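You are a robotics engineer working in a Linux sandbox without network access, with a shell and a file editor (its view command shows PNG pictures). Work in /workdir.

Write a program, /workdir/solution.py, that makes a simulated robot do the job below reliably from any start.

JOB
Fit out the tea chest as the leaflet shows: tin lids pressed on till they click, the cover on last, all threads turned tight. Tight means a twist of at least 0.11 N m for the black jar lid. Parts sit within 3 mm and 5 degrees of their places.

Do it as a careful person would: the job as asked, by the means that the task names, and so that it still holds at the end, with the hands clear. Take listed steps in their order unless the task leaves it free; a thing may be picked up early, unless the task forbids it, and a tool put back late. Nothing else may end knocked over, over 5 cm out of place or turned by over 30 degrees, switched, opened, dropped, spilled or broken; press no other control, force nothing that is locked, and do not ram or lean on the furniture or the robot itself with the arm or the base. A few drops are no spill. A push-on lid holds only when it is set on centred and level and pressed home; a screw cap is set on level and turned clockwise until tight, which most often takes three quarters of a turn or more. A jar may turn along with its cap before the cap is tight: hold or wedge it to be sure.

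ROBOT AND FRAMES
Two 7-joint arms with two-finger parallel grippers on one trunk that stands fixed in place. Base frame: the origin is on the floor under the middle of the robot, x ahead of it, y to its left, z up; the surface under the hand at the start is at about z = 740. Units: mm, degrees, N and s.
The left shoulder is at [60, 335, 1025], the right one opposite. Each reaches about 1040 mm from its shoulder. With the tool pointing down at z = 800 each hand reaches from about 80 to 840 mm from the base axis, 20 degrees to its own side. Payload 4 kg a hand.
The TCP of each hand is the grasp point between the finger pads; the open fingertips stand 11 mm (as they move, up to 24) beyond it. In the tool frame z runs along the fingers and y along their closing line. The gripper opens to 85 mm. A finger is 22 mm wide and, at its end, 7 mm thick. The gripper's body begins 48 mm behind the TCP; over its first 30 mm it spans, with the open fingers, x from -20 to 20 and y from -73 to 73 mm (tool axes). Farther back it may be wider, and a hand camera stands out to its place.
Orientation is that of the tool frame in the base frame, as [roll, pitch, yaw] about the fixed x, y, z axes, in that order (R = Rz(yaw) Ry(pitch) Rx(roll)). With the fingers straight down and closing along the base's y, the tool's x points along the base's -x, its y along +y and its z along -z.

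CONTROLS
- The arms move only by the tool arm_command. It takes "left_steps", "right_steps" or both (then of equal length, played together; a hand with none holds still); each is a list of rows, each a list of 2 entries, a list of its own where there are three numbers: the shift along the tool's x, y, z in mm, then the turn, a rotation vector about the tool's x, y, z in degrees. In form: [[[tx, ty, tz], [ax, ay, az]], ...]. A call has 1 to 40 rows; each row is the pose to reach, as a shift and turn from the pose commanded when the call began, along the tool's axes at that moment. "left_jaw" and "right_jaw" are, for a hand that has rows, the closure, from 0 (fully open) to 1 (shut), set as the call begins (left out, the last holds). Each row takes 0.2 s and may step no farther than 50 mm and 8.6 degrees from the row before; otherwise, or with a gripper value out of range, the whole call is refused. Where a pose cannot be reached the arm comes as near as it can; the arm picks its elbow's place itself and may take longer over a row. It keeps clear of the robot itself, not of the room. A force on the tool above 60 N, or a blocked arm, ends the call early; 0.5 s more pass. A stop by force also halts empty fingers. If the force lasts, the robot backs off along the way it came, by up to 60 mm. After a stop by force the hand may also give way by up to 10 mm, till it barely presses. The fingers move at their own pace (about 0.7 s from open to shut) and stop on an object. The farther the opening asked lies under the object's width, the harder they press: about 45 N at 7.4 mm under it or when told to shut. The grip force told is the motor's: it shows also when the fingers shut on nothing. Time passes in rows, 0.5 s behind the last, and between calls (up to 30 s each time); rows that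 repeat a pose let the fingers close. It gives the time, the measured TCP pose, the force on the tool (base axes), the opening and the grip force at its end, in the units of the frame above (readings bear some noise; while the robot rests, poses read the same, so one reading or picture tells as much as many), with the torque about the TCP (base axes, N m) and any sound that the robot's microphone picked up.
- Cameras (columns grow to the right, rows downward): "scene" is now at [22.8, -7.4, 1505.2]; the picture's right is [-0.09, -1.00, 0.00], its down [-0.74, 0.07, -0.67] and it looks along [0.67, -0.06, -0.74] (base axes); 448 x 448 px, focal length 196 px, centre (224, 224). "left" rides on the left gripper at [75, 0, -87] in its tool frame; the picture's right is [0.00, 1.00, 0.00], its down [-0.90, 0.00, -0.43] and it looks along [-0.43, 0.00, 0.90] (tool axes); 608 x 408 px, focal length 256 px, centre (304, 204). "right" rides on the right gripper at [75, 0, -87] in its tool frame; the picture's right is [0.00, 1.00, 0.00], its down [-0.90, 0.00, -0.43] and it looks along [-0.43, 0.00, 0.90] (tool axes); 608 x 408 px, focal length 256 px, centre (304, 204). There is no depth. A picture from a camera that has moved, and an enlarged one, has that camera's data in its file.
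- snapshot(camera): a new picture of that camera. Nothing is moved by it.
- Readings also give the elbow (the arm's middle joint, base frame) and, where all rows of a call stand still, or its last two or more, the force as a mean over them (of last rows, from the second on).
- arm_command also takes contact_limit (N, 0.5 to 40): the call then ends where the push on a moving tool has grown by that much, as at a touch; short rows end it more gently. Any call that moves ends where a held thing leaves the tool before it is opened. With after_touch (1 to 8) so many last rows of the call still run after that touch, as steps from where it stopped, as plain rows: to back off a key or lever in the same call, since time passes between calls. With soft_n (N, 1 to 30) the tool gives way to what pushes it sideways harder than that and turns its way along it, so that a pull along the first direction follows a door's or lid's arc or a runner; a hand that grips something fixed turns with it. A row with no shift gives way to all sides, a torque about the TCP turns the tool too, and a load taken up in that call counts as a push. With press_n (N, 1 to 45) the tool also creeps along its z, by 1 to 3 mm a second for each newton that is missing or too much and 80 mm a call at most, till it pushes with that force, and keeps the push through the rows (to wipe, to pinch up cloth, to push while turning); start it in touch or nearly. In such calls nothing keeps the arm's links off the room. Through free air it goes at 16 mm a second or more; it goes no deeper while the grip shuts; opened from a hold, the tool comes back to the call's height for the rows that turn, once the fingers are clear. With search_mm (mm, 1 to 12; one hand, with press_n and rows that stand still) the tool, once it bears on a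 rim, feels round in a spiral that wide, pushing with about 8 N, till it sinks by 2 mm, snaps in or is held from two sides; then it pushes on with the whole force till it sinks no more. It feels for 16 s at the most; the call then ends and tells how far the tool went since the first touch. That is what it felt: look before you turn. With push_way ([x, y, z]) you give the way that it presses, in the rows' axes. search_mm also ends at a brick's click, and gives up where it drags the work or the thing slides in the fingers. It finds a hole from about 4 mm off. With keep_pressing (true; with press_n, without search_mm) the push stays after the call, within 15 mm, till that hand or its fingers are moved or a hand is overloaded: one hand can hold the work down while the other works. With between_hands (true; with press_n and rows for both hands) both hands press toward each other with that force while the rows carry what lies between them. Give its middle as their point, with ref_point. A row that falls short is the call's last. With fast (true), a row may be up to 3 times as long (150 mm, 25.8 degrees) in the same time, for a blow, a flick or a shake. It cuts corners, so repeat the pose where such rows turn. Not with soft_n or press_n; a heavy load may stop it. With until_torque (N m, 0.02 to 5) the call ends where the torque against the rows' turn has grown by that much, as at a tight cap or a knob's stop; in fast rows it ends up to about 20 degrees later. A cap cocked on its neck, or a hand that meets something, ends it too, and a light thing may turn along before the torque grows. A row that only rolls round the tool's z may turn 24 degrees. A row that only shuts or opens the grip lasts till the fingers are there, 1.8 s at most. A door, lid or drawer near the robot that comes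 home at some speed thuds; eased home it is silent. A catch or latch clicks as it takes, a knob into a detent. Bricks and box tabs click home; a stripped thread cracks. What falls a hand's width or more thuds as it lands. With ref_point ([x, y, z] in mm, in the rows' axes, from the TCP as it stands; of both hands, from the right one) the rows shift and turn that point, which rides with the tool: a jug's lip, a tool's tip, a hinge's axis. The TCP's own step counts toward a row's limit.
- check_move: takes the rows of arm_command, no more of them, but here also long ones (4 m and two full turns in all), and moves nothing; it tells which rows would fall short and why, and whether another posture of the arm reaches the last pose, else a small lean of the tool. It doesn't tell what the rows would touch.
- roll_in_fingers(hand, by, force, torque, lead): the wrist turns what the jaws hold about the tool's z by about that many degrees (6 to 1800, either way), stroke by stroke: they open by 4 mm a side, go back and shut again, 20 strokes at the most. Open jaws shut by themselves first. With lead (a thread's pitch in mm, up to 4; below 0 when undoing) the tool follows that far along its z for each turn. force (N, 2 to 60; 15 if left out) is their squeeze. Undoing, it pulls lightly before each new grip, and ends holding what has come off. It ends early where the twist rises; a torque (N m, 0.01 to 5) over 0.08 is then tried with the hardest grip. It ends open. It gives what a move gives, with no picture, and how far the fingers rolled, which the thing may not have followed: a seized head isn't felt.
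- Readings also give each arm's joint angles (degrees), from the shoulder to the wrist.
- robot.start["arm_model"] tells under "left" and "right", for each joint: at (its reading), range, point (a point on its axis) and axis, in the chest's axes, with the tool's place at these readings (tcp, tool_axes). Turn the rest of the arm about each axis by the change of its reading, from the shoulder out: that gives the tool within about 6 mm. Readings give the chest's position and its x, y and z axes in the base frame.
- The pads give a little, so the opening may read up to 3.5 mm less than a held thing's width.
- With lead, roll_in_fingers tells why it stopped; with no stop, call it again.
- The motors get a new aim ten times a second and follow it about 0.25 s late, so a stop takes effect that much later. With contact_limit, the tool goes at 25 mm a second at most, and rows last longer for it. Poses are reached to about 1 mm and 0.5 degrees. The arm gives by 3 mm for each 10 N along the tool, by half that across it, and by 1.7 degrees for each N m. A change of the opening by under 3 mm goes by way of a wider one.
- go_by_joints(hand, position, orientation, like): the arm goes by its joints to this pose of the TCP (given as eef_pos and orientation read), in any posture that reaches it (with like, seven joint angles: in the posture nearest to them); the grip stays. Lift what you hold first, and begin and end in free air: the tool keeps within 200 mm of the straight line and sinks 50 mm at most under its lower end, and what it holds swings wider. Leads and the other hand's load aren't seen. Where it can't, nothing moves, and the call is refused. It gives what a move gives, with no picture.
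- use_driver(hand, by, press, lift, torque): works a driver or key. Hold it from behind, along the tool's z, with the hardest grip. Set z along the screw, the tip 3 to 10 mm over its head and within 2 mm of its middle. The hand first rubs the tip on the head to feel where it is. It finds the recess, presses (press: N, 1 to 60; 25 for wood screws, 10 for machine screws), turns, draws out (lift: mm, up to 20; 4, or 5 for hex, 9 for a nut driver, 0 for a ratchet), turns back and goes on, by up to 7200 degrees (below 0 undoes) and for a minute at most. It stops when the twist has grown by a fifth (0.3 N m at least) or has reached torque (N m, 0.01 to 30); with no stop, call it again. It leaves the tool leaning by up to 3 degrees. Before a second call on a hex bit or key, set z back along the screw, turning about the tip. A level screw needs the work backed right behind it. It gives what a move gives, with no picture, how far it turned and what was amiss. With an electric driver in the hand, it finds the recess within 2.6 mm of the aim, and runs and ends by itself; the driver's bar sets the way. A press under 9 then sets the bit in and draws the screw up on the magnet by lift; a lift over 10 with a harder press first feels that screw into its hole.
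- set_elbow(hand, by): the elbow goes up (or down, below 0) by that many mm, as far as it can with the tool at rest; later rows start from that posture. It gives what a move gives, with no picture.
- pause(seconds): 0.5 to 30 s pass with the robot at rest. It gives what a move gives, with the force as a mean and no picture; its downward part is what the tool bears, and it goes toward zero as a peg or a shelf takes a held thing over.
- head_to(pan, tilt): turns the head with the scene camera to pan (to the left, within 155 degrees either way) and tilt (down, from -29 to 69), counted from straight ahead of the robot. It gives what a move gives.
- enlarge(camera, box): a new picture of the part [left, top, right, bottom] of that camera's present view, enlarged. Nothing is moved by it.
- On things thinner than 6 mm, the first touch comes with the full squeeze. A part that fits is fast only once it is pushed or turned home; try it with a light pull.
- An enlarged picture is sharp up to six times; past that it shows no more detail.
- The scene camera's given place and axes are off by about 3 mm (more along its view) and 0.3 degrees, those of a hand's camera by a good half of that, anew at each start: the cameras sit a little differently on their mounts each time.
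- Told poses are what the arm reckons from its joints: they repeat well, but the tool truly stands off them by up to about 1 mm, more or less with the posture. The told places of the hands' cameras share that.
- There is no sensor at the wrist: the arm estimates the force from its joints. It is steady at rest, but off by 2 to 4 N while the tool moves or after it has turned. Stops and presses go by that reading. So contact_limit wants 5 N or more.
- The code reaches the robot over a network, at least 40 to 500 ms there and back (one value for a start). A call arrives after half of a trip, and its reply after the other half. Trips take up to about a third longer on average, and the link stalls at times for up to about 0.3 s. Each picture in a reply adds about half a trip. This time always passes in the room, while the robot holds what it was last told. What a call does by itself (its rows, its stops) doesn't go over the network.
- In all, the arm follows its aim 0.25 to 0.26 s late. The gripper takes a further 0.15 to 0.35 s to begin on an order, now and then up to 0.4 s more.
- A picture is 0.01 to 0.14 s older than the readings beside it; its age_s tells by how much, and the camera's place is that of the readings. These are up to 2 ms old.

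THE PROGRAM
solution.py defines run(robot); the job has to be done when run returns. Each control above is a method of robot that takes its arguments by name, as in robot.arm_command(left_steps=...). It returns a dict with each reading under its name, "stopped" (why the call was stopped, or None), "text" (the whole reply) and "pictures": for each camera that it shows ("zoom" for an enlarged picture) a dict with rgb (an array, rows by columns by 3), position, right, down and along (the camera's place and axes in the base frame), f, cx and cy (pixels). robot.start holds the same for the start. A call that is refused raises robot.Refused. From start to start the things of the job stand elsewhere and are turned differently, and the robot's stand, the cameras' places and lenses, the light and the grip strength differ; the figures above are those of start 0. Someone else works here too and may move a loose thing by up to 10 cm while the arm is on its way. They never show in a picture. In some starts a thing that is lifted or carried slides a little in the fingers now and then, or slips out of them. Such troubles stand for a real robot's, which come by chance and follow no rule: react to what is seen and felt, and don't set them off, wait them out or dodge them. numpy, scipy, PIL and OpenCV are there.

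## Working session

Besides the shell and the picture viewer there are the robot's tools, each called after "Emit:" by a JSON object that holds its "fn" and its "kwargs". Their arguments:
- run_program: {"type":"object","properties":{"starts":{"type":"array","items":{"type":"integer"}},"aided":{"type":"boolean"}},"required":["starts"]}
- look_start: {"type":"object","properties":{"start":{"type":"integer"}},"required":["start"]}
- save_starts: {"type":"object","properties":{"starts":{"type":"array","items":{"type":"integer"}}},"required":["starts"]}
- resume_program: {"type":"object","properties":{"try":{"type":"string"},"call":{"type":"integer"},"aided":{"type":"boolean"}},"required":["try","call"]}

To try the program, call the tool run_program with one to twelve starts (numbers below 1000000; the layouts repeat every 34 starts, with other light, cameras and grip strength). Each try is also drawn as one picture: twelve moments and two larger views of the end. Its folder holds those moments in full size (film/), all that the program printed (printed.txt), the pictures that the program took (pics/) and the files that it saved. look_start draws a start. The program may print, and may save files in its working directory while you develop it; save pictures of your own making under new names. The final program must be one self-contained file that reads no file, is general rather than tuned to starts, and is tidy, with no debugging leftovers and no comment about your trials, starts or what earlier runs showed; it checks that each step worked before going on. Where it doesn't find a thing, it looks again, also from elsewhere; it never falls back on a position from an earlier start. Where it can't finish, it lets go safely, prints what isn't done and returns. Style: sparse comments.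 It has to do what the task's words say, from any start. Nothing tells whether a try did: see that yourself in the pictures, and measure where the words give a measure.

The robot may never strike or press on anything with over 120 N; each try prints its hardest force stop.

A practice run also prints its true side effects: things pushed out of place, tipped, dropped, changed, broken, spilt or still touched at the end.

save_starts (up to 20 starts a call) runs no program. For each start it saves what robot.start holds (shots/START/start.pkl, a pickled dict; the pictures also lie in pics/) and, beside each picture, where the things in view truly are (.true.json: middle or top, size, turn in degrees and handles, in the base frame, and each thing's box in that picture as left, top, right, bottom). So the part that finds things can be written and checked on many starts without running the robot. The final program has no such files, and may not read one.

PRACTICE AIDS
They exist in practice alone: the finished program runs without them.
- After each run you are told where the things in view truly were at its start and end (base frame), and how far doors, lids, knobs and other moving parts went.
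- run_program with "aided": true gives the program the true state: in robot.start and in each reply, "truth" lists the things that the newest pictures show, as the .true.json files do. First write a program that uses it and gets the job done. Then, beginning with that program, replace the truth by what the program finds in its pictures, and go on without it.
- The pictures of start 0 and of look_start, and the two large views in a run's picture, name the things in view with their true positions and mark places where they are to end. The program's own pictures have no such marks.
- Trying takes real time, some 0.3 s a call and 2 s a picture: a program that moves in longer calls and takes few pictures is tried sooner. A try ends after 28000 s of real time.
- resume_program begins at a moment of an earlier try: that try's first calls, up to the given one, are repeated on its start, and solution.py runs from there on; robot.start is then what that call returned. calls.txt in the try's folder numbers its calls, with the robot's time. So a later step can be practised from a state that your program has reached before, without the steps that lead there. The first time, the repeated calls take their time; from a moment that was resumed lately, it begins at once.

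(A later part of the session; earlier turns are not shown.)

```bash
cd /workdir && wc -l src/*.py && cat src/a_geom.py src/b_parts.py src/c_arm.py
```

```text
  166 src/a_geom.py
  250 src/b_parts.py
  212 src/c_arm.py
  238 src/d_vision.py
  229 src/e_survey.py
  118 src/f_plan.py
  206 src/g_bench.py
  386 src/h_job.py
 1805 total
"""Fit out the tea chest as its leaflet shows.

The head camera finds the things roughly. The hand cameras then fit edge models
to each part, on the table and in the fingers, and to the place it goes to.
Lengths are in mm, angles in degrees, poses are 4 x 4 matrices.
"""
import math
from contextlib import suppress
from dataclasses import dataclass, replace
from functools import cached_property, lru_cache, partial
from itertools import islice, product

import cv2
import numpy as np
from numpy.linalg import inv, norm
from scipy import ndimage
from scipy.spatial.transform import Rotation

TABLE = 740.0


class Trouble(Exception):
    """A step did not go as expected."""


class Lost(Trouble):
    def __init__(self, thing):
        super().__init__(f'the {thing.name} was not found')
        self.thing = thing


# ---------------------------------------------------------------- geometry

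def wrap(angle, period=360):
    return (angle + period / 2) % period - period / 2


def rigid(rotation, position):
    pose = np.eye(4)
    pose[:3, :3], pose[:3, 3] = rotation, position
    return pose


def frame(x=0.0, y=0.0, z=0.0, yaw=0.0):
    c, s = math.cos(math.radians(yaw)), math.sin(math.radians(yaw))
    return rigid([[c, -s, 0], [s, c, 0], [0, 0, 1]], [x, y, z])


def twist(motion):
    """The pose for a shift and a rotation vector."""
    return rigid(Rotation.from_rotvec(motion[3:], degrees=True).as_matrix(), motion[:3])


def untwist(pose):
    return np.r_[pose[:3, 3], Rotation.from_matrix(pose[:3, :3]).as_rotvec(degrees=True)]


def apply(pose, points):
    return np.asarray(points, float) @ pose[:3, :3].T + pose[:3, 3]


def raised(pose, height):
    return frame(z=height) @ pose


def heading(pose):
    return math.degrees(math.atan2(pose[1, 0] - pose[0, 1], pose[0, 0] + pose[1, 1]))


def bearing(vector):
    return math.degrees(math.atan2(vector[1], vector[0]))


def tilt(pose):
    return math.degrees(math.atan2(norm(pose[:2, 2]), pose[2, 2]))


def apart(a, b):
    return norm(a[:2, 3] - b[:2, 3])


def unit(vectors):
    return vectors / (norm(vectors, axis=-1, keepdims=True) + 1e-12)


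def facing(direction):
    """A rotation that turns z along a direction."""
    return Rotation.from_euler('yz', [math.acos(unit(direction)[2]), math.radians(bearing(direction))]).as_matrix()


def grid(*axes):
    return np.stack(np.meshgrid(*axes, indexing='ij'), -1).reshape(-1, len(axes)).astype(float)


def circle(radius, z, count=72):
    angles = np.linspace(0, 2 * np.pi, count, endpoint=False)
    return np.c_[radius * np.cos(angles), radius * np.sin(angles), np.full(count, z)]


def oblong(a, b, z, radius=0.0):
    """The outline of a rectangle with half sides a, b and round corners, anticlockwise."""
    corners = np.array([[1, 1, 0], [-1, 1, 0], [-1, -1, 0], [1, -1, 0]]) * [a - radius, b - radius, 0]
    each = 6 if radius else 1
    return np.repeat(corners, each, 0) + apply(frame(yaw=45 / each), circle(radius, z, 4 * each))


def beads(loop, spacing):
    """Points along a closed polyline, with the direction of travel at each."""
    legs = np.roll(loop, -1, 0) - loop
    points, ways = [], []
    for corner, leg in zip(loop, legs):
        length = norm(leg)
        if length > 0.5:
            count = max(5, int(length / spacing)) if length > 2 * spacing else 1
            points += [corner + leg * (k + 1) / (count + 1) for k in range(count)]
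            ways += [leg / length] * count
    return np.array(points), np.array(ways)


@dataclass(frozen=True)
class Block:
    """An upright prism over a rounded rectangle with half sides a, b."""
    a: float
    b: float
    low: float
    high: float
    radius: float = 0.0
    x: float = 0.0
    y: float = 0.0

    def distance(self, points):
        u = abs(points[..., 0] - self.x) - self.a + self.radius
        v = abs(points[..., 1] - self.y) - self.b + self.radius
        side = np.hypot(u.clip(0), v.clip(0)) + np.maximum(u, v).clip(None, 0) - self.radius
        end = np.maximum(self.low - points[..., 2], points[..., 2] - self.high)
        return np.hypot(side.clip(0), end.clip(0)) + np.maximum(side, end).clip(None, 0)

    def skin(self):
        outline = oblong(self.a, self.b, 0, self.radius)[::2 if self.radius else 1]
        if not self.radius:
            steps = np.linspace(0, 1, 2 + int(max(self.a, self.b) / 15), endpoint=False)
            outline = np.concatenate([outline + (np.roll(outline, 1, 0) - outline) * s for s in steps])
        levels = np.linspace(self.low, self.high, 2 + int((self.high - self.low) / 30))
        return np.concatenate([outline + [self.x, self.y, z] for z in levels])


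def drum(radius, low, high):
    return Block(radius, radius, low, high, radius)


def walls(a, b, thickness, high):
    half = thickness / 2
    return [block for side in (-1, 1) for block in (Block(a, half, 0, high, y=side * (b - half)),
                                                    Block(half, b, 0, high, x=side * (a - half)))]


def distance(bodies, points):
    """How far each point is from the nearest of the bodies, given as (pose, blocks)."""
    least = np.full(points.shape[:-1], 999.0)
    for pose, blocks in bodies:
        local = apply(inv(pose), points)
        for block in blocks:
            least = np.minimum(least, block.distance(local))
    return least


# ---------------------------------------------------------------- the parts
# A part's frame has its origin under its middle; in their places, labels face the chest's -y.

# Ranges of hue, saturation and brightness, with the table's colour taken for white.
PAINTS = {
    'table': ((-200, 200), (-1, .07), (.5, 1.35)),
    'yellow': ((49, 70), (.33, 9), (.15, 9)),
    'blue': ((220, 265), (.22, 9), (.15, 9)),
    'red': ((-10, 14), (.35, 9), (.15, 9)),
    'green': ((118, 165), (.22, 9), (.15, 9)),
    'brass': ((43, 64), (.4, 9), (.2, 9)),
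    'honey': ((28, 45), (.62, 9), (.4, 9)),
    'dark wood': ((10, 35), (.36, 9), (0, 1.15)),
    'glazed wood': ((-20, 35), (.14, 9), (0, 1.15)),
    'pale wood': ((30, 48), (.25, .66), (.65, 9)),
    'tea': ((22, 72), (.11, .42), (.25, .95)),
    'white': ((-75, 25), (.05, .26), (1.05, 9)),
    'grey': ((-85, 20), (.05, .28), (.2, 9)),
    'black': ((-200, 200), (-1, .36), (0, .55)),
}

# How red, green and blue change across an edge, from its outside to its inside.
ANY = (0, 0, 0)
BRIGHTER = (.33, .33, .33)
DARKER = (-.33, -.33, -.33)
REDDER = (1, -.6, -.4)
PALE_WOOD = (.7, .5, -.3)
HONEY = (.5, 0, -1)
HUES = {'yellow': (.7, .5, -.9), 'blue': (-.8, -.2, 1), 'red': REDDER, 'green': (-.8, 1.2, -.4)}


@dataclass(frozen=True, eq=False)
class Patch:
    """Points that show a paint (or, if absent is set, anything else) to an eye that they face."""
    paint: str
    points: np.ndarray
    normals: np.ndarray
    absent: bool = False


def face(paint, *points):
    points = np.concatenate(points)
    return Patch(paint, points, np.tile([0.0, 0, 1], (len(points), 1)))


def wall(paint, *outlines, absent=False):
    points, ways = np.concatenate([beads(outline, 14) for outline in outlines], 1)
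    return Patch(paint, points, np.cross(ways, [0, 0, 1]), absent)


def surround(a, b, top, radius=0.0, paint='table', gap=5):
    below, above = (oblong(a + gap, b + gap, z, radius and radius + gap) for z in (0, top))
    return wall(paint, below, above[::-1], absent=paint != 'table')


def disc(paint, radius, z):
    return face(paint, circle(radius, z, 14), circle(radius / 2, z, 6))


@dataclass(frozen=True, eq=False)
class Label:
    outline: np.ndarray     # of the wall that bears it
    half_angle: float
    heights: tuple          # on the label
    beside: tuple           # heights of bare wall
    step: int               # between the ways that it may face


@dataclass(frozen=True, eq=False)
class Shape:
    blocks: tuple
    patches: tuple
    loops: tuple = ()       # sharp edges, as (polyline that is anticlockwise where it shows, contrast)
    marks: tuple = ()       # more of them, which tell which way up it has fallen
    hull: tuple = ()        # (points, contrast) of a convex silhouette
    label: Label = None
    period: int = 0         # the turn that leaves its form the same; 0 if any does
    foot: float = 0         # its height over the table before it is fitted
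    width: float = 0        # between the fingers
    grip: tuple = (0, 0)    # the band of heights that the pads cover
    sides: tuple = tuple(range(0, 360, 15))

    @cached_property
    def skin(self):
        return np.concatenate([block.skin() for block in self.blocks])

    @property
    def height(self):
        return self.skin[:, 2].max()

    @property
    def radius(self):
        return norm(self.skin[:, :2], axis=1).max()

    @property
    def paint(self):
        return self.patches[0].paint

    @property
    def middle(self):
        return np.array([0, 0, self.hull[0][:, 2].max() / 2])

    def underside(self, pose):
        return apply(pose, self.skin)[:, 2].min()


def window(a, b, middle, side):
    """An upright rectangle that faces one side along y."""
    return oblong(a, b, 0)[::-np.sign(side), [0, 2, 1]] + middle


def divider_shape(half, tops, notches):
    board = grid(np.linspace(3 - half, half - 3, 12), [0], (14, 25, 36))
    return Shape((Block(half, 4, 0, 38),),
                 (face('pale wood', board), surround(half, 4, 38, paint='pale wood', gap=3)),
                 loops=tuple((oblong(a, 4.05, 38) + [x, 0, 0], PALE_WOOD) for x, a in tops),
                 marks=tuple((window(4.4, 9.5, [x, y, z], y), DARKER) for x, z in notches for y in (-4, 4)),
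                 hull=(np.r_[oblong(half, 4.05, 0), oblong(half, 4.05, 38)], PALE_WOOD),
                 period=180, foot=8, width=8, grip=(20, 38), sides=(0, 180))


def tin_shape(colour):
    body = wall(colour, *(circle(24, z, 18) for z in (5, 12, 18, 46)))
    return Shape((drum(25, 0, 50), drum(22, 50, 61)), (body, disc('tea', 16, 60), surround(25, 25, 58, 25)),
                 loops=((circle(20.1, 61), DARKER),),
                 marks=((circle(24.8, 49.5)[::-1], HUES[colour]), (circle(21.5, 50), np.negative(HUES[colour]))),
                 hull=(np.r_[circle(24.85, 1.2), circle(24.8, 49.5), circle(21, 60.7)], ANY),
                 label=Label(circle(25, 0, 180), 57, (25, 39), (17, 46), 1), width=50, grip=(40, 50))


def lid_shape(colour):
    outline = np.r_[circle(25.15, 0.3), circle(25.15, 13), circle(24.55, 14.4), circle(23.2, 15)]
    patches = disc(colour, 22, 15), wall(colour, circle(24, 3, 18)), surround(25, 25, 15, 25)
    return Shape((drum(25.5, 0, 15),), patches, marks=((circle(23.1, 0)[::-1], DARKER),),
                 hull=(outline, HUES[colour]), width=50.5, grip=(3, 14))


LEAFLET = Shape(
    (Block(5, 210, 0, 20),),
    (face('white', grid([3], np.linspace(-205, 205, 40), [6]), grid([30], (-206, 206), [52])),
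     face('table', grid([-9], np.linspace(-205, 205, 40), [0])),
     face('table', grid([3], (-220, 220), [6]), grid([30], (-220, 220), [52]))))
CHEST = Shape(
    (Block(101, 70, 0, 10), *walls(101, 70, 12, 40), *walls(93.5, 62.5, 4, 48)),
    (wall('dark wood', oblong(100, 69, 5), oblong(100, 69, 35)),
     face('dark wood', beads(oblong(97, 66, 41), 14)[0]), surround(101, 70, 44)),
    loops=((oblong(90, 59, 48), DARKER), (oblong(89, 58, 10), ANY),
           *((window(4.4, 18, [x, y, 28], -y), ANY) for x in (-31, 31) for y in (-58, 58))),
    hull=(np.concatenate([oblong(b + 31, b, z) for b, z in ((69.6, 0), (69.6, 40), (63.6, 46), (62.3, 48))]), REDDER),
    label=Label(oblong(101, 70, 0), 26, (14, 27), (5, 35), 180), period=180)
LONG_DIVIDER = divider_shape(92, ((-64.3, 27.7), (0, 25.3), (64.3, 27.7)), ((-31, 28.5), (31, 28.5)))
SHORT_DIVIDER = divider_shape(61, ((0, 61),), ((0, 9.5),))
JAR = Shape(
    (Block(25, 25, 0, 49, 4), drum(18, 49, 61)),
    (wall('honey', *(oblong(23, 23, z) for z in (3, 9, 40, 46))), disc('honey', 10, 58), surround(25, 25, 52)),
    loops=((circle(15.4, 61), HONEY),), marks=((circle(17, 60.5), ANY), (circle(17, 60.5)[::-1], ANY)),
    hull=(np.concatenate([oblong(20 + r, 20 + r, z, r) for r, rise in ((4.5, 4.5), (4.1, 2.6), (2.9, 1))
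                          for z in (rise, 49 - rise)]), (.7, 0, -.7)),
    label=Label(oblong(25, 25, 0), 34, (16, 32), (8, 41), 90),
    period=90, width=50, grip=(40, 49), sides=(0, 90, 180, 270))
CAP = Shape(
    (drum(22, 0, 14),), (disc('black', 19, 14), wall('black', circle(21, 3, 18)), surround(23, 23, 14, 23)),
    loops=((circle(21.55, 13.8), ANY),), marks=((circle(18.6, 0)[::-1], DARKER),),
    hull=(np.r_[circle(21.6, 0), circle(21.5, 13.8)], ANY), width=44, grip=(4, 14))
CUP = Shape(
    (drum(25, 0, 50),),
    (wall('grey', *(circle(23, z, 18) for z in (8, 25))), face('white', circle(22, 48, 18)),
     wall('white', circle(24, 42, 18)), surround(25, 25, 50, 25)),
    loops=((circle(22.1, 50), DARKER), (circle(24.8, 49.8), BRIGHTER)),
    hull=(np.r_[circle(25, 1.8), circle(24.8, 49.8)], ANY), width=50, grip=(40, 50))
STRAINER = Shape(
    (drum(20, 0, 33), drum(24.5, 33, 45)),
    (wall('grey', *(circle(19, z, 18) for z in (8, 20, 32))), disc('grey', 20, 45), surround(24, 24, 45, 24)),
    loops=((circle(21.45, 45), ANY), (circle(24.3, 45), ANY)),
    hull=(np.r_[circle(19.6, 4.4), circle(24.3, 33), circle(24.3, 45)], ANY), width=49, grip=(35, 45))
COVER = Shape(
    (*walls(101, 70, 5, 42), drum(11, 40, 69)),
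    (disc('brass', 6, 66), wall('dark wood', oblong(100, 69, 5), oblong(100, 69, 34)),
     face('glazed wood', beads(oblong(98, 67, 36), 14)[0]), surround(101, 70, 42)),
    loops=((circle(10.5, 68.6), (.6, .4, -.6)),), hull=(np.r_[oblong(101, 70, 0), oblong(101, 70, 40)], REDDER),
    period=180, width=24, grip=(50, 69))

FLOOR, RIM, PITCH = 10, 48, 62


@dataclass(eq=False)
class Thing:
    name: str
    shape: Shape
    base: 'Thing' = None        # what it is put into or onto
    seat: np.ndarray = None     # its final pose in the frame of its base
    entry: float = 0            # how far over its seat it first can touch
    fixing: str = None
    play: float = 0             # how far over its seat it rests till it is fixed
    pose: np.ndarray = None
    reading: object = None      # of its label, till the pose has been turned to agree with it
    placed: bool = False
    fast: bool = False
    dropped: np.ndarray = None  # where it last left the fingers, if that was by mishap

    @property
    def body(self):
        return self.pose, self.shape.blocks

    @property
    def looks(self):
        """Down in the chest, a thing that has sharp edges is known by them alone."""
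        sunk = self.placed and self.shape.loops and self.shape is not COVER
        return replace(self.shape, hull=()) if sunk else self.shape

    @property
    def home(self):
        return self.base.pose @ self.seat

    @property
    def ideal(self):
        """Its home if its base, too, stood just right."""
        return self.base.ideal @ self.seat if self.base else self.pose

    @property
    def stands(self):
        return tilt(self.pose) < 1 and self.pose[2, 3] < TABLE + self.shape.foot + 1


def kit():
    """The chest and its parts, in the leaflet's order."""
    def cell(column, row):
        return frame(column * PITCH, row * PITCH / 2, FLOOR)

    chest = Thing('tea chest', CHEST)
    depth = RIM - FLOOR
    jar = Thing('honey jar', JAR, chest, cell(0, -1), depth)
    cup = Thing('drip cup', CUP, chest, cell(1, -1), depth)
    cells = {'yellow': cell(-1, -1), 'blue': cell(1, 1), 'red': cell(0, 1), 'green': cell(-1, 1)}
    tins = {colour: Thing(f'{colour} tin', tin_shape(colour), chest, seat, depth) for colour, seat in cells.items()}
    return chest, [
        Thing('long divider', LONG_DIVIDER, chest, frame(z=FLOOR), depth),
        Thing('left short divider', SHORT_DIVIDER, chest, frame(-PITCH / 2, 0, FLOOR, 90), depth, 'push', 18),
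        Thing('right short divider', SHORT_DIVIDER, chest, frame(PITCH / 2, 0, FLOOR, 90), depth, 'push', 18),
        jar,
        cup,
        Thing('black jar lid', CAP, jar, frame(z=50.7), 10.3, 'screw', 3),
        Thing('strainer', STRAINER, cup, frame(z=18), 32),
        *tins.values(),
        *(Thing(f'{colour} lid', lid_shape(colour), tin, frame(z=50), 11, 'snap', 1.5)
          for colour, tin in tins.items()),
        Thing('cover', COVER, chest, frame(z=40), 8),
    ]


# ---------------------------------------------------------------- the arms

DOWN = np.diag([-1.0, 1, -1, 1])
UPPER_ARM, FOREARM, HAND = 420.0, 313.0, 309.5
REACH = 722.0
FULL_OPENING = 85.0
BACK = 110      # how far a hand keeps back before and after it meets the other


def fingertip(opening):
    """How far the fingertips stand beyond the TCP."""
    return float(np.interp(opening, [0, 20, 40, 50, 60, 72, 85], [24.3, 24.1, 22.5, 20.9, 18.7, 15.5, 11]))


def gripper(opening):
    """The hand as blocks in the tool frame."""
    tip, half = fingertip(opening), opening / 2
    blocks = [Block(20, max(half + 31, 62), -80, -48), drum(44, -330, -80), Block(22, 48, -130, -90, x=78)]
    for side in (-1, 1):
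        blocks += [Block(11, 3.6, tip - 38, tip, y=side * (half + 3.6)),
                   Block(9, 5, tip - 40, tip - 8, y=side * (half + 7)),
                   Block(15, 7.5, tip - 52, tip - 37, y=side * (half + 7.5)),
                   Block(20, 19, tip - 75, tip - 47, y=side * max(half + 14, 24))]
    return blocks


@lru_cache
def hand_skin(opening):
    return np.concatenate([block.skin() for block in gripper(opening)])


def tool_pose(yaw, pitch=0.0):
    """The fingers pointing down, leaning about their closing line."""
    return frame(yaw=yaw) @ twist([0, 0, 0, 0, pitch, 0]) @ DOWN


def lean(tool):
    return 180 - tilt(tool)


def wrist(pose):
    return pose[:3, 3] - HAND * pose[:3, 2]


def sweep(start, goal, turn, shares):
    """Poses on the way between two, the wrist going straight while the hand turns about the upright."""
    yaw = heading(start @ DOWN)
    leans = [untwist(frame(yaw=-y) @ pose @ DOWN) for y, pose in ((yaw, start), (yaw + turn, goal))]
    poses = []
    for s in shares:
        pose = frame(yaw=yaw + s * turn) @ twist(leans[0] + s * (leans[1] - leans[0])) @ DOWN
        pose[:3, 3] = wrist(start) + s * (wrist(goal) - wrist(start)) + HAND * pose[:3, 2]
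        poses.append(pose)
    return poses


class Arm:
    def __init__(self, robot, side):
        self.robot, self.side = robot, side
        self.sign = 1 if side == 'left' else -1
        self.shoulder = np.array([60.0, 333.0 * self.sign, 1025.0])
        self.reply = robot.start
        self.aim = self.pose
        self.sounds = ''

    def read(self, name):
        return np.array(self.reply[f'{self.side}_{name}'], float)

    @property
    def pose(self):
        rotation = Rotation.from_euler('xyz', self.read('orientation'), degrees=True)
        return rigid(rotation.as_matrix(), self.read('eef_pos'))

    @property
    def opening(self):
        return float(self.read('width'))

    @property
    def heard_snap(self):
        return self.sounds.rfind('snap') > self.sounds.rfind('pop')

    @property
    def roll(self):
        return -self.sign * self.read('joint angles')[6]

    @property
    def rest(self):
        """A pose out of the other arm's way and of the head's view."""
        return frame(480, 530 * self.sign, 1080) @ tool_pose(180 + 25 * self.sign + np.clip(self.roll, -130, 130))

    @property
    def ready(self):
        """A pose in free air, from which the hand can swing round."""
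        return frame(0, -300 * self.sign, -90) @ self.rest

    def posture(self, pose):
        """With the elbow up: the wrist's distance from the shoulder, its bend and its roll."""
        line = wrist(pose) - self.shoulder
        stretch = norm(line)
        line /= stretch
        span = min(stretch, UPPER_ARM + FOREARM)
        cos = min(1.0, max(-1.0, (FOREARM ** 2 + span ** 2 - UPPER_ARM ** 2) / (2 * FOREARM * span)))
        forearm = cos * line - math.sqrt(1 - cos ** 2) * unit([0, 0, 1] - line[2] * line)
        x, y, z = forearm @ pose[:3, :3]
        return stretch, math.degrees(math.acos(min(1.0, z))), math.degrees(math.atan2(y, x))

    def swing(self, pose):
        """How far the upper arm leans out. Where it stands straight up, the shoulder may turn over."""
        line = wrist(pose) - self.shoulder
        cos = (UPPER_ARM ** 2 + line @ line - FOREARM ** 2) / (2 * UPPER_ARM * norm(line))
        return math.degrees(math.acos(unit(line)[2]) - math.acos(min(1.0, cos)))

    def strain(self, pose, slack=0):
        """A cost for coming near the arm's limits; infinite beyond them."""
        stretch, bend, roll = self.posture(pose)
        if max(290 - stretch, stretch - REACH, 14 - bend, bend - 112, abs(roll) - 166) > slack:
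            return math.inf
        return (max(0, stretch - 690) / 4 + max(0, abs(roll) - 135) / 6 + max(0, 30 - bend, bend - 100) / 3
                + max(0, 15 - self.swing(pose)))

    def winding(self, pose, roll=None):
        """The hand's yaw, counted so that the last joint can turn from any one value to any other."""
        if roll is None:
            roll = self.posture(pose)[2]
        about = bearing(wrist(pose) - self.shoulder) + 180 + roll
        return about + wrap(heading(pose @ DOWN) - about)

    def turn_to(self, goal):
        return self.winding(goal) - self.winding(self.aim, self.roll)

    def effort(self, goal):
        return abs(self.turn_to(goal)) / 60 + min(4, apart(self.aim, goal) / 100)

    def offer(self, pose):
        """A cost for meeting the other hand in a pose, coming from the arm's own side."""
        if lean(pose) > 100 or self.sign * pose[1, 2] > 0.05:
            return math.inf
        return max(self.strain(pose), self.strain(pose @ frame(z=-BACK))) + lean(pose) / 10 + 10 * abs(pose[0, 2])

    def play(self, poses, opening=None, **options):
        """Command a run of poses. Returns whether it ran to its end."""
        if opening is not None:
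            options[f'{self.side}_jaw'] = float(np.clip(1 - opening / FULL_OPENING, 0, 1))
        for first in range(0, len(poses), 40):
            batch = poses[first:first + 40]
            steps = [untwist(inv(self.aim) @ pose).reshape(2, 3).tolist() for pose in batch]
            self.reply = self.robot.arm_command(**{f'{self.side}_steps': steps}, **options)
            self.sounds += str(self.reply.get('heard', ''))
            cut_short = self.reply['stopped'] or 'out of reach' in self.reply['text']
            # The commanded pose is known only by reckoning, so it is drawn toward the measured one.
            doubt = 1 if cut_short else min(1, norm(steps[-1][0]) / 90)
            self.aim = batch[-1] @ twist(doubt * untwist(inv(batch[-1]) @ self.pose))
            if cut_short:
                return False
        return True

    def glide(self, legs, step=42.0, dwell=0, **options):
        """Go through the (pose, rough turn) legs, easing in and out of each."""
        poses, start = [], self.aim
        for goal, turn in legs:
            turn += wrap(heading(goal @ DOWN) - heading(start @ DOWN) - turn)
            probe = sweep(start, goal, turn, np.linspace(0, 1, 9))
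            moves = np.array([untwist(inv(a) @ b) for a, b in zip(probe, probe[1:])])
            rows = 8 * max(norm(moves[:, :3], axis=1).max() / step, norm(moves[:, 3:], axis=1).max() / 8.2)
            pace = np.r_[.3, .7, np.ones(max(0, math.ceil(rows - 2))), .7, .3] if rows > .4 else np.ones(1)
            poses += sweep(start, goal, turn, np.cumsum(pace) / pace.sum())
            start = goal
        return self.play(poses + poses[-1:] * dwell, **options)

    def reach_for(self, goal, **options):
        return self.glide([(goal, 0)], **options)

    def move(self, goal, **options):
        if not self.reach_for(goal, **options):
            raise Trouble(f'the {self.side} arm did not get through')

    def settle(self, goal):
        """A short move that also makes up for how far the arm is off its last aim."""
        self.aim = frame(*(self.pose - self.aim)[:2, 3]) @ self.aim
        self.move(goal, dwell=1)

    def lower(self, depth, force, step=4.0):
        """Go straight down till something is felt. Returns whether it was."""
        return not self.reach_for(raised(self.aim, -depth), step=step, contact_limit=force)

    def holds(self, width):
        return -4.5 < self.opening - width < 3 and self.read('finger_force') > 5

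    def jaws(self, opening):
        self.play([self.aim], opening)

    def swing_to(self, goal):
        """Go by the joints, so as to end with the elbow up."""
        stretch, bend, roll = self.posture(goal)
        way, swing = bearing(wrist(goal) - self.shoulder), self.swing(goal)
        elbow = math.degrees(math.acos((stretch ** 2 - UPPER_ARM ** 2 - FOREARM ** 2) / (2 * UPPER_ARM * FOREARM)))
        hand = goal[:3, 2] @ Rotation.from_euler('yz', [swing + elbow, way], degrees=True).as_matrix()
        like = [-self.sign * way, swing, 0, elbow, self.sign * bearing(hand), bend, -self.sign * roll]
        angles = Rotation.from_matrix(goal[:3, :3]).as_euler('xyz', degrees=True)
        self.reply = self.robot.go_by_joints(hand=self.side, position=goal[:3, 3].tolist(),
                                             orientation=angles.tolist(), like=like)
        self.aim = self.pose
        if self.reply['stopped']:
            raise Trouble(f'the {self.side} arm did not get through')

    def unwind(self):
        """Bring the elbow back up, if it has wandered off."""
        joints = self.read('joint angles')
        if min(joints[1], joints[5]) < 5 or abs(joints[2]) > 50:
            self.swing_to(self.aim)
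```

```bash
cd /workdir && cat src/d_vision.py src/e_survey.py
```

```text
# ---------------------------------------------------------------- pictures and edge models

MOUNT = rigid(np.array([[0, 1, 0], [-.90259, 0, -.43051], [-.43051, 0, .90259]]).T, [75, 0, -87])


def camera_pose(picture):
    left, _, right = np.linalg.svd(np.array([picture[axis] for axis in ('right', 'down', 'along')], float).T)
    return rigid(left @ right, picture['position'])


def sample(image, pixels):
    return cv2.remap(image, np.float32(pixels), None, cv2.INTER_LINEAR, borderMode=cv2.BORDER_REPLICATE)


class View:
    """A picture, its camera's pose and, for a hand camera, the hand that shows in it."""

    def __init__(self, picture, pose=None, tool=None, opening=0.0):
        self.rgb = np.float32(picture['rgb'])
        self.pose = camera_pose(picture) if pose is None else pose
        self.eye = self.pose[:3, 3]
        self.focal = picture['f']
        self.centre = np.array([picture['cx'], picture['cy']]) - 0.5
        self.tool = tool
        self.hand = [] if tool is None else [(tool, gripper(opening)[3:] + [Block(20, 40, -80, -54)])]

    def project(self, points):
        local = (points - self.eye) @ self.pose[:3, :3]
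        return self.centre + self.focal * local[..., :2] / local[..., 2:].clip(1)

    def colours(self, pixels):
        return sample(self.rgb, pixels)

    def frames(self, points):
        pixels = self.project(points)
        return ((pixels > 2) & (pixels < np.array(self.rgb.shape[1::-1]) - 3)).all(-1)

    def sees(self, points, bodies=()):
        return self.frames(points) & unhidden(points, self.eye, bodies) & unhidden(points, self.eye, self.hand, 0.2)


def unhidden(points, eye, bodies, margin=1.5):
    rays = points[:, None] + unit(eye - points)[:, None] * np.arange(4, 190, 3.0)[:, None]
    return distance(bodies, rays).min(1) > margin


def edge_model(shape, eye):
    """The edges that show from an eye given in the shape's frame: points, directions, contrasts."""
    loops = [(loop, contrast) for loop, contrast in shape.loops
             if np.cross(loop[1] - loop[0], loop[2] - loop[1]) @ (eye - loop[0]) > 0]
    if shape.hull:
        points, contrast = shape.hull
        rays = (points - eye) @ facing(eye - points.mean(0))
        flat = rays[:, :2] / -rays[:, 2:]
        loops.append((points[cv2.convexHull(np.float32(flat * 1000), returnPoints=False).ravel()], contrast))
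    parts = [np.zeros((3, 0, 3))]
    for loop, contrast in loops:
        points, ways = beads(loop, 3.0)
        parts.append(np.stack([points, ways, np.tile(contrast, (len(points), 1))]))
    return np.concatenate(parts, 1)


def group_model(members, eye):
    """The same for several (pose, shape) that may hide each other."""
    parts = []
    for pose, shape in members:
        points, ways, contrasts = edge_model(shape, apply(inv(pose), eye))
        edges = np.stack([apply(pose, points), ways @ pose[:3, :3].T, contrasts])
        others = [(p, s.blocks) for p, s in members if p is not pose]
        parts.append(edges[:, unhidden(edges[0], eye, others) & unhidden(edges[0], eye, [(pose, shape.blocks)], -2.5)])
    return np.concatenate(parts, 1)


class Edges:
    """The edge strength in a picture, on lines across the edges of a model."""

    def __init__(self, view, points, ways, contrasts, reach):
        self.view, self.points = view, points
        self.pixels = view.project(points)
        along = unit(view.project(points + 0.1 * ways) - self.pixels)
        self.normals = np.c_[-along[:, 1], along[:, 0]]
        self.scale = view.focal / ((points - view.eye) @ view.pose[:3, 2])
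        pixel = 1 / np.median(self.scale)
        self.step = max(0.5 * pixel, 0.12)
        self.count = int(reach / self.step) + 2
        offsets = np.arange(-self.count - 6, self.count + 7) * self.step
        lines = self.pixels[:, None] + (self.normals * self.scale[:, None])[:, None] * offsets[:, None]
        profile = 12 + np.mean([view.colours(lines + k * along[:, None]) for k in range(-2, 3)], 0)
        level = ndimage.gaussian_filter1d(profile, 2.5 / self.step, axis=1, mode='nearest')
        drop = (-5 * ndimage.gaussian_filter1d(profile, 2, axis=1, order=1) / level)[:, 6:-6]
        self.strength = np.where(contrasts.any(1)[:, None], (drop * contrasts[:, None]).sum(2),
                                 0.6 * norm(drop, axis=2)).clip(0)

    def slopes(self, pivot):
        """How far each edge moves outward for each of the six motions of the pivot frame."""
        moved = [self.view.project(apply(pivot @ twist(0.1 * axis) @ inv(pivot), self.points)) for axis in np.eye(6)]
        return 10 * ((np.array(moved) - self.pixels) * self.normals).sum(2).T / self.scale[:, None]

    def support(self, pivot, motions):
        """The share of the model that lies on edges after each of the motions."""
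        votes = ndimage.maximum_filter1d(self.strength / (self.strength + 0.12), 1 + 2 * int(0.5 / self.step), 1)
        slopes, shares = self.slopes(pivot), []
        for batch in np.array_split(motions, 1 + len(motions) // 4000):
            cells = np.rint(batch @ slopes.T / self.step + self.count).astype(int).clip(0, 2 * self.count)
            shares.append(votes[np.arange(len(votes)), cells].mean(1))
        return np.concatenate(shares)

    def nearest(self, spread):
        """The offset and the strength of the best edge close to each point."""
        offsets = np.arange(-self.count, self.count + 1) * self.step
        strength = self.strength
        peaks = (strength[:, 1:-1] >= strength[:, :-2]) & (strength[:, 1:-1] >= strength[:, 2:])
        best = 1 + (peaks * strength[:, 1:-1] / (1 + (offsets[1:-1] / spread) ** 2)).argmax(1)
        rows = np.arange(len(best))
        before, peak, after = (strength[rows, best + k] for k in (-1, 0, 1))
        fraction = (0.5 * (after - before) / (2 * peak - before - after + 1e-9)).clip(-1, 1)
        return offsets[best] + fraction * self.step, peak * peaks[rows, best - 1]


@dataclass
class Match:
    pose: np.ndarray
    share: float = 0.0      # of the edge points in sight that lie on an edge
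    count: int = 0          # edge points in sight

    def __bool__(self):
        return bool(self.count >= 20 and self.share > 0.37 + 1.5 / math.sqrt(self.count))


def align(views, model, pose, pivot, search, doubt, bodies=()):
    """Move a model onto the edges in some views.

    The motions are those of the pivot frame: search gives the range to be tried
    for each of the six, doubt how far each may plausibly be off.
    """
    def place(motion):
        return pivot @ twist(motion) @ inv(pivot) @ pose

    def in_sight(at):
        models = {view: model(apply(inv(at), view.eye)) for view in views}
        models = {view: parts[:, view.sees(apply(at, parts[0]), bodies)] for view, parts in models.items()}
        return {view: parts for view, parts in models.items() if parts.shape[1] >= 12}

    def edges(at, models, reach):
        return [Edges(view, apply(at, points), ways @ at[:3, :3].T, contrasts, reach)
                for view, (points, ways, contrasts) in models.items()]

    models = in_sight(pose)
    if not models:
        return Match(pose)
    slopes = np.concatenate([lines.slopes(pivot) for lines in edges(pose, models, 1)])
    spans = abs(slopes).max(0) * search
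    trials = grid(*(np.linspace(-r, r, 1 + 2 * math.ceil(span)) for r, span in zip(search, spans)))
    wide = edges(pose, models, (abs(slopes) @ search).max() + 1)
    votes = np.mean([lines.support(pivot, trials) for lines in wide], 0)
    motion = trials[np.argmax(votes - 0.01 * norm(trials / np.maximum(search, 1), axis=1))]

    models = in_sight(place(motion))
    if not models:
        return Match(pose)
    stiffness = np.diag(1 / np.maximum(doubt, 1e-3) ** 2)
    grain = max(1.0, wide[0].step / 0.3)
    for spread in grain * np.array([1.0, 0.6, 0.4, 0.3]):
        near = edges(place(motion), models, 2.5 * spread)
        offsets, strength = np.concatenate([lines.nearest(2 * spread) for lines in near], 1)
        slopes, change = np.concatenate([lines.slopes(pivot) for lines in near]), np.zeros(6)
        for _ in range(4):
            misfit = offsets - slopes @ change
            weights = 6 * strength / (strength + 0.12) / (1 + (misfit / (0.6 * spread)) ** 2) ** 2
            change = np.linalg.solve(slopes.T * weights @ slopes + stiffness,
                                     slopes.T * weights @ offsets - stiffness @ motion)
        motion = motion + change
    hits = (abs(offsets - slopes @ change) < 0.5 * grain) & (strength > 0.05)
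    return Match(place(motion), hits.mean(), len(hits))


def match_level(view, members, pose, reach, turn, bodies):
    """Find a group of things within reach and turn of a pose, at its height and tilt."""
    found = align([view], lambda eye: group_model(members, eye), pose, frame(*pose[:3, 3], heading(pose)),
                  np.array([reach, reach, 0, 0, 0, turn]), np.array([reach, reach, 3, 0, 0, turn]), bodies)
    # A lens that is a little off makes things seem shifted along the camera's axis.
    axis = view.pose[:3, 2]
    found.pose = frame(*axis * (pose - found.pose)[2, 3] / axis[2]) @ found.pose
    return found


def finger_edges(opening):
    rows = []
    for side in (-1, 1):
        inner, outer = side * opening / 2, side * (opening / 2 + 6.8)
        rows += [([-10.6, inner, z], [0, 0, side]) for z in np.linspace(-22, 5, 14)]
        rows += [([x, inner, 11], [side, 0, 0]) for x in np.linspace(-7, 7, 10)]
        rows += [([11, outer, z], [0, 0, side]) for z in np.linspace(0, 7, 6)]
        rows += [([11, inner + side * y, 8], [0, 1, 0]) for y in np.linspace(1.9, 5.4, 6)]
    return np.array([(point, way, ANY) for point, way in rows], float).transpose(1, 0, 2)


class HandCamera:
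    """Gives views that are true to the arm's readings; the open fingers show how the camera sits."""

    def __init__(self, arm):
        self.arm = arm
        picture = arm.robot.start['pictures'][arm.side]
        self.lens = picture
        self.offset = arm.pose[:3, 3] - (camera_pose(picture) @ inv(MOUNT))[:3, 3]
        self.mount, self.trust = MOUNT, 0.0
        self.calibrate(picture)

    def calibrate(self, picture):
        found = align([View(picture, MOUNT)], lambda eye: finger_edges(85.2), np.eye(4), MOUNT,
                      np.array([5, 5, 9, 0, 0, 0]), np.array([3, 3, 5, 0, 0, 0]))
        if found and found.share > self.trust - 0.05:
            self.mount, self.trust = inv(found.pose) @ MOUNT, found.share

    def look(self, points=None):
        """A view, enlarged on the points if any are given."""
        arm = self.arm
        box = None if points is None else box_round(View(self.lens, arm.pose @ self.mount), points, 3.5)
        picture = take(arm.robot, arm.side, box)
        tool = frame(*self.offset) @ camera_pose(picture) @ inv(MOUNT)
        return View(picture, tool @ self.mount, tool, arm.opening)


def box_round(view, points, zoom):
    """The part of a picture that holds the points, enlarged by zoom at the most."""
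    size = np.array(view.rgb.shape[1::-1])
    pixels = view.project(points).clip(0, size)
    half = size / 2 * np.clip((np.ptp(pixels, axis=0) / size).max(), 1 / zoom, 1)
    middle = ((pixels.min(0) + pixels.max(0)) / 2).clip(half, size - half)
    return None if half[0] > 0.42 * size[0] else [int(v) for v in np.r_[middle - half, middle + half]]


def take(robot, camera, box=None):
    if box is None:
        return robot.snapshot(camera=camera)['pictures'][camera]
    return robot.enlarge(camera=camera, box=box)['pictures']['zoom']


# ---------------------------------------------------------------- finding things by their colours

SPOTS = grid(range(260, 1070, 6), range(-780, 780, 6), [TABLE]).reshape(135, 260, 3)


def panorama(robot):
    """The table as the head sees it, pieced together from enlarged pictures."""
    whole = View(take(robot, 'scene'))
    size = len(whole.rgb)
    pixels = whole.project(grid((280, 1120), (-760, 760), (TABLE, TABLE + 70))).clip(0, size)
    side = int(np.ptp(pixels[:, 0]) / 3)
    rows = min(3, math.ceil(np.ptp(pixels[:, 1]) / side))
    left, top = int(pixels[:, 0].min()), int(min(pixels[:, 1].min(), size - rows * side))
    tiles = [[take(robot, 'scene', [x, y, x + side, y + side]) for x in range(left, left + 3 * side, side)]
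             for y in range(top, top + rows * side, side)]
    return View(dict(tiles[0][0], rgb=np.vstack([np.hstack([tile['rgb'] for tile in row]) for row in tiles])))


def table_colour(view, rgb, bodies):
    """The table's colour all over a view, as a smooth fit."""
    size = np.array(rgb.shape[1::-1])

    def terms(pixels):
        u, v = (pixels / size - 0.5).T
        return np.stack([u * 0 + 1, u, v, u * u, u * v, v * v], 1)

    points = grid(range(300, 960, 14), range(-540, 540, 14), [TABLE])
    points = points[view.frames(points)]
    pixels = view.project(points[view.sees(points, bodies)])
    logs = np.log(sample(rgb, pixels[None])[0])
    fit = np.median(logs, 0)
    for limit in (0.12, 0.08, 0.06, 0.05):
        off = logs - fit
        bare = (np.ptp(off, axis=1) < limit) & (abs(off.mean(1)) < 4 * limit)
        rows = terms(pixels[bare])
        weights = np.linalg.solve(rows.T @ rows + np.diag([1e-6, .1, .1, .1, .1, .1]), rows.T @ logs[bare])
        fit = terms(pixels) @ weights
    coarse = terms(grid(np.arange(.5, 16), np.arange(.5, 16))[:, ::-1] / 16 * size) @ weights
    return cv2.resize(np.float32(np.exp(coarse)).reshape(16, 16, 3), tuple(size))


def within(values, limits, softness):
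    return (0.5 + np.minimum(values - limits[0], limits[1] - values) / softness).clip(0, 1)


class Survey:
    """Finds things in a view by laying their patches of paint over it."""

    def __init__(self, view, bodies=()):
        self.view = view
        rgb = cv2.GaussianBlur(view.rgb, (0, 0), 0.9) + 2
        red, green, blue = cv2.split(rgb / table_colour(view, rgb, bodies))
        brightness = (red + green + blue) / 3
        saturation = np.hypot(red - green, green - blue) / brightness
        hue = np.degrees(np.arctan2(green - blue, red - green))
        self.maps = {}
        for paint, (hues, saturations, brightnesses) in PAINTS.items():
            middle = sum(hues) / 2
            self.maps[paint] = cv2.GaussianBlur(
                within(middle + wrap(hue - middle), hues, 5) * within(brightness, brightnesses, 0.3 * brightness)
                * within(saturation, saturations, 0.03 + 0.2 * saturation), (0, 0), 1)
        for pose, blocks in view.hand:
            for block in blocks:
                self.explain(apply(pose, block.skin()))
        self.plain = {paint: image.copy() for paint, image in self.maps.items()}

    def explain(self, points):
        """Leave the outline round the points out of further searches."""
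        outline = cv2.convexHull(np.int32(self.view.project(points)))
        for paint, image in self.maps.items():
            cv2.fillConvexPoly(image, outline, 0.7 if paint == 'table' else 0.15)

    def rate(self, shape, places):
        """How well the shape fits at each (x, y, yaw), from 0 to 1."""
        rating = np.ones(len(places))
        for yaw in np.unique(places[:, 2]):
            rows = places[:, 2] == yaw
            pose = frame(z=TABLE + shape.foot, yaw=yaw)
            for patch in shape.patches:
                points = apply(pose, patch.points) + (places[rows] * [1, 1, 0])[:, None]
                facing = ((self.view.eye - points) * (patch.normals @ pose[:3, :3].T)).sum(2) > 0
                shown = abs(patch.absent - sample(self.maps[patch.paint], self.view.project(points)))
                rating[rows] *= (shown * facing * self.view.frames(points)).sum(1) / facing.sum(1).clip(1)
        return np.sqrt(rating)

    def fill(self, shape, clouds):
        """How well the outline of each cloud of points fits round the shape's paints, from 0 to 1."""
        ways = circle(1, 0, 16) @ facing(self.view.eye - clouds.mean((0, 1))).T
        corners = np.take_along_axis(clouds, (clouds @ ways.T).argmax(1)[..., None], 1)
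        legs = np.roll(corners, -1, 1) - corners
        outward = unit(ways + np.roll(ways, -1, 0))
        weights = np.tile(norm(np.cross(legs, np.cross(ways[0], ways[4])), axis=2), 3)
        rim = np.concatenate([corners + share * legs for share in (1 / 6, 3 / 6, 5 / 6)], 1)
        outward = np.tile(outward, (3, 1))

        def shown(points, paints):
            pixels = self.view.project(points)
            return np.average(np.max([sample(self.plain[paint], pixels) for paint in paints], 0), 1, weights)

        own = {patch.paint for patch in shape.patches} - {'table'} | ({'grey'} if shape.label else set())
        inside = shown(rim - 2.5 * outward, own) + shown((rim + clouds.mean(1)[:, None]) / 2, own) / 2
        return (inside + shown(rim - 4 * outward, [shape.paint])) / 2.5 * (1 - shown(rim + 3 * outward, [shape.paint]))

    def share(self, paint_map, height, width):
        """How much of a paint shows round each of the spots."""
        points = SPOTS + [0, 0, height]
        shown = sample(paint_map, self.view.project(points)) * self.view.frames(points)
        return ndimage.uniform_filter(shown, math.ceil(width / 6), mode='nearest')

    def table_top(self):
        """Which of the spots lie on the table."""
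        bare = self.share(self.maps['table'], 0, 40) > 0.7
        beyond = np.logical_or.accumulate
        inside = beyond(bare, 0) & beyond(bare, 1) & beyond(bare[:, ::-1], 1)[:, ::-1]
        return ndimage.binary_erosion(inside, iterations=2)

    def find(self, shape, area):
        """The pose in an area where a shape fits best, and how well it does."""
        points = shape.patches[0].points
        share = self.share(self.maps[shape.paint], shape.foot + points[:, 2].mean(), np.ptp(points[:, 0]))
        spots = SPOTS[area & (share > 0.12)][:, :2]
        if not len(spots):
            return None, 0.0
        places = np.concatenate([np.c_[spots, np.full(len(spots), yaw)] for yaw in range(0, shape.period or 1, 9)])
        near = grid(*[np.linspace(-4, 4, 7)] * 2, np.linspace(-6, 6, 9) if shape.period else [0])
        places = (places[np.argsort(-self.rate(shape, places))[:6], None] + near).reshape(-1, 3)
        rating = self.rate(shape, places)
        best = places[rating.argmax()]
        x, y, yaw = places[(rating >= 0.98 * rating.max()) & (norm(places - best, axis=1) < 8)].mean(0)
        return frame(x, y, TABLE + shape.foot, yaw), rating.max()


def tumbled(surveys, shape, spot, bodies):
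    """Poses of a shape's middle near a spot, at any tilt, in which it fills the outline of its paints."""
    random = np.random.default_rng(0)
    hull = shape.hull[0][::1 + len(shape.hull[0]) // 64] - shape.middle

    def rate(turns, places):
        points = hull @ turns.as_matrix().transpose(0, 2, 1)
        places[:, 2] = places[:, 2].clip(TABLE - points[..., 2].min(1), TABLE + 130)
        fills = [survey.fill(shape, points + places[:, None]) for survey in surveys]
        return np.prod(fills, 0) ** (1 / len(surveys)) * (distance(bodies, places + [0, 0, 6]) > 0)

    turns, places = Rotation.random(6000, random), spot + random.normal(0, 12 + shape.radius / 4, (6000, 3))
    best = np.argsort(-rate(turns, places))[:40]
    for spread in np.geomspace(12, 1, 24):
        best = np.repeat(best, 25)
        steps = random.normal(0, spread, (1000, 6)) * np.tile(np.linspace(0, 1, 25), 40)[:, None]
        turns = turns[best] * Rotation.from_rotvec(steps[:, 3:] / [25, shape.radius, shape.radius])
        places = places[best] + steps[:, :3]
        rating = rate(turns, places)
        best = rating.reshape(40, 25).argmax(1) + np.arange(0, 1000, 25)
    poses = []
    for k in best[np.argsort(-rating[best])]:
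        pose = rigid(turns[k].as_matrix(), places[k])
        if rating[k] > 0.33 and all(apart(pose, p) > 8 or abs(pose[:3, 2] @ p[:3, 2]) < 0.97 for p in poses):
            poses.append(pose)
    return poses[:4]


def match_fallen(views, shape, middles, bodies):
    """The best match of a shape at any of these poses of its middle, any way up."""
    flips = [(0, 0), (180, 0)] + [(90, 0), (-90, 0), (0, 90), (0, -90)] * (shape is JAR)
    angle = 100 / shape.radius
    search = np.array([shape.radius / 10, 2, shape.height / 8, 16 if shape.foot else 5, angle, angle * bool(shape.period)])
    model = partial(group_model, [(frame(), replace(shape, loops=shape.loops + shape.marks))])
    slack, best = np.array([1, 1, 1, 0, 0, 0]), Match(None)
    for middle, flip in product(middles, flips):
        pose = middle @ twist([0, 0, 0, *flip, 0]) @ frame(*-shape.middle)
        for share in (1, 0.6):
            pose = align(views, model, pose, pose @ frame(*shape.middle), share * search, 2 * search, bodies).pose
        checks = [align([view], model, pose, frame(), slack, slack, bodies) for view in views]
        count = sum(check.count for check in checks)
        found = Match(pose, sum(check.share * check.count for check in checks) / max(1, count), count)
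        if found.count * (found.share - 0.55) > best.count * (best.share - 0.55):
            best = found
    return best


def rested(shape, pose):
    """The pose put right where it is nearly upright, or nearly on the table."""
    if tilt(pose) < 4:
        pose = frame(*apply(pose, shape.middle) - shape.middle, heading(pose))
    for level in (TABLE, TABLE + shape.foot):
        if shape.underside(pose) < level + 4:
            return raised(pose, level - shape.underside(pose))
    return pose


class LabelReading:
    """Gathers from several views which way a label faces, as a turn from its thing's -y."""

    def __init__(self, label):
        points, ways = beads(label.outline, 1.5)
        self.columns = points[:, None] + np.outer(label.heights + label.beside, [0, 0, 1])
        self.normals = np.cross(ways, [0, 0, 1])
        self.turns = np.arange(0, 360, label.step)
        angles = np.degrees(np.arctan2(points[:, 0], -points[:, 1]))
        self.covers = abs(wrap(angles - self.turns[:, None])) < label.half_angle
        self.votes = np.zeros(len(self.turns))

    def add(self, view, pose, bodies, weight=1.0):
        columns, normals = apply(pose, self.columns), self.normals @ pose[:3, :3].T
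        sight = view.eye - columns[:, 0]
        seen = ((unit(sight) * normals).sum(1) > 0.15) & ((unit(sight * [1, 1, 0]) * normals).sum(1) > 0.35)
        for points in columns.transpose(1, 0, 2):
            seen &= view.sees(points, bodies)
        logs = np.log(8 + sample(cv2.GaussianBlur(view.rgb, (0, 0), 0.8), view.project(columns)))
        contrast = (logs[:, :2].mean(1) - logs[:, 2:].mean(1)).max(1)
        self.votes += self.covers @ (weight * seen * ((contrast - 0.35) / 0.2).clip(-1, 1))

    @property
    def likely(self):
        return self.votes > self.votes.max() - 1.5

    @property
    def way(self):
        best = self.turns[self.votes.argmax()]
        return best + (wrap(self.turns[self.likely] - best).mean() if self.sure else 0)

    @property
    def sure(self):
        return abs(wrap(self.turns[self.likely] - self.turns[self.votes.argmax()])).max() < 7

    def worth(self, direction):
        """How much a look from a direction in the thing's frame would tell."""
        return self.covers[self.likely].var(0) @ (self.normals @ direction).clip(0) ** 3
```

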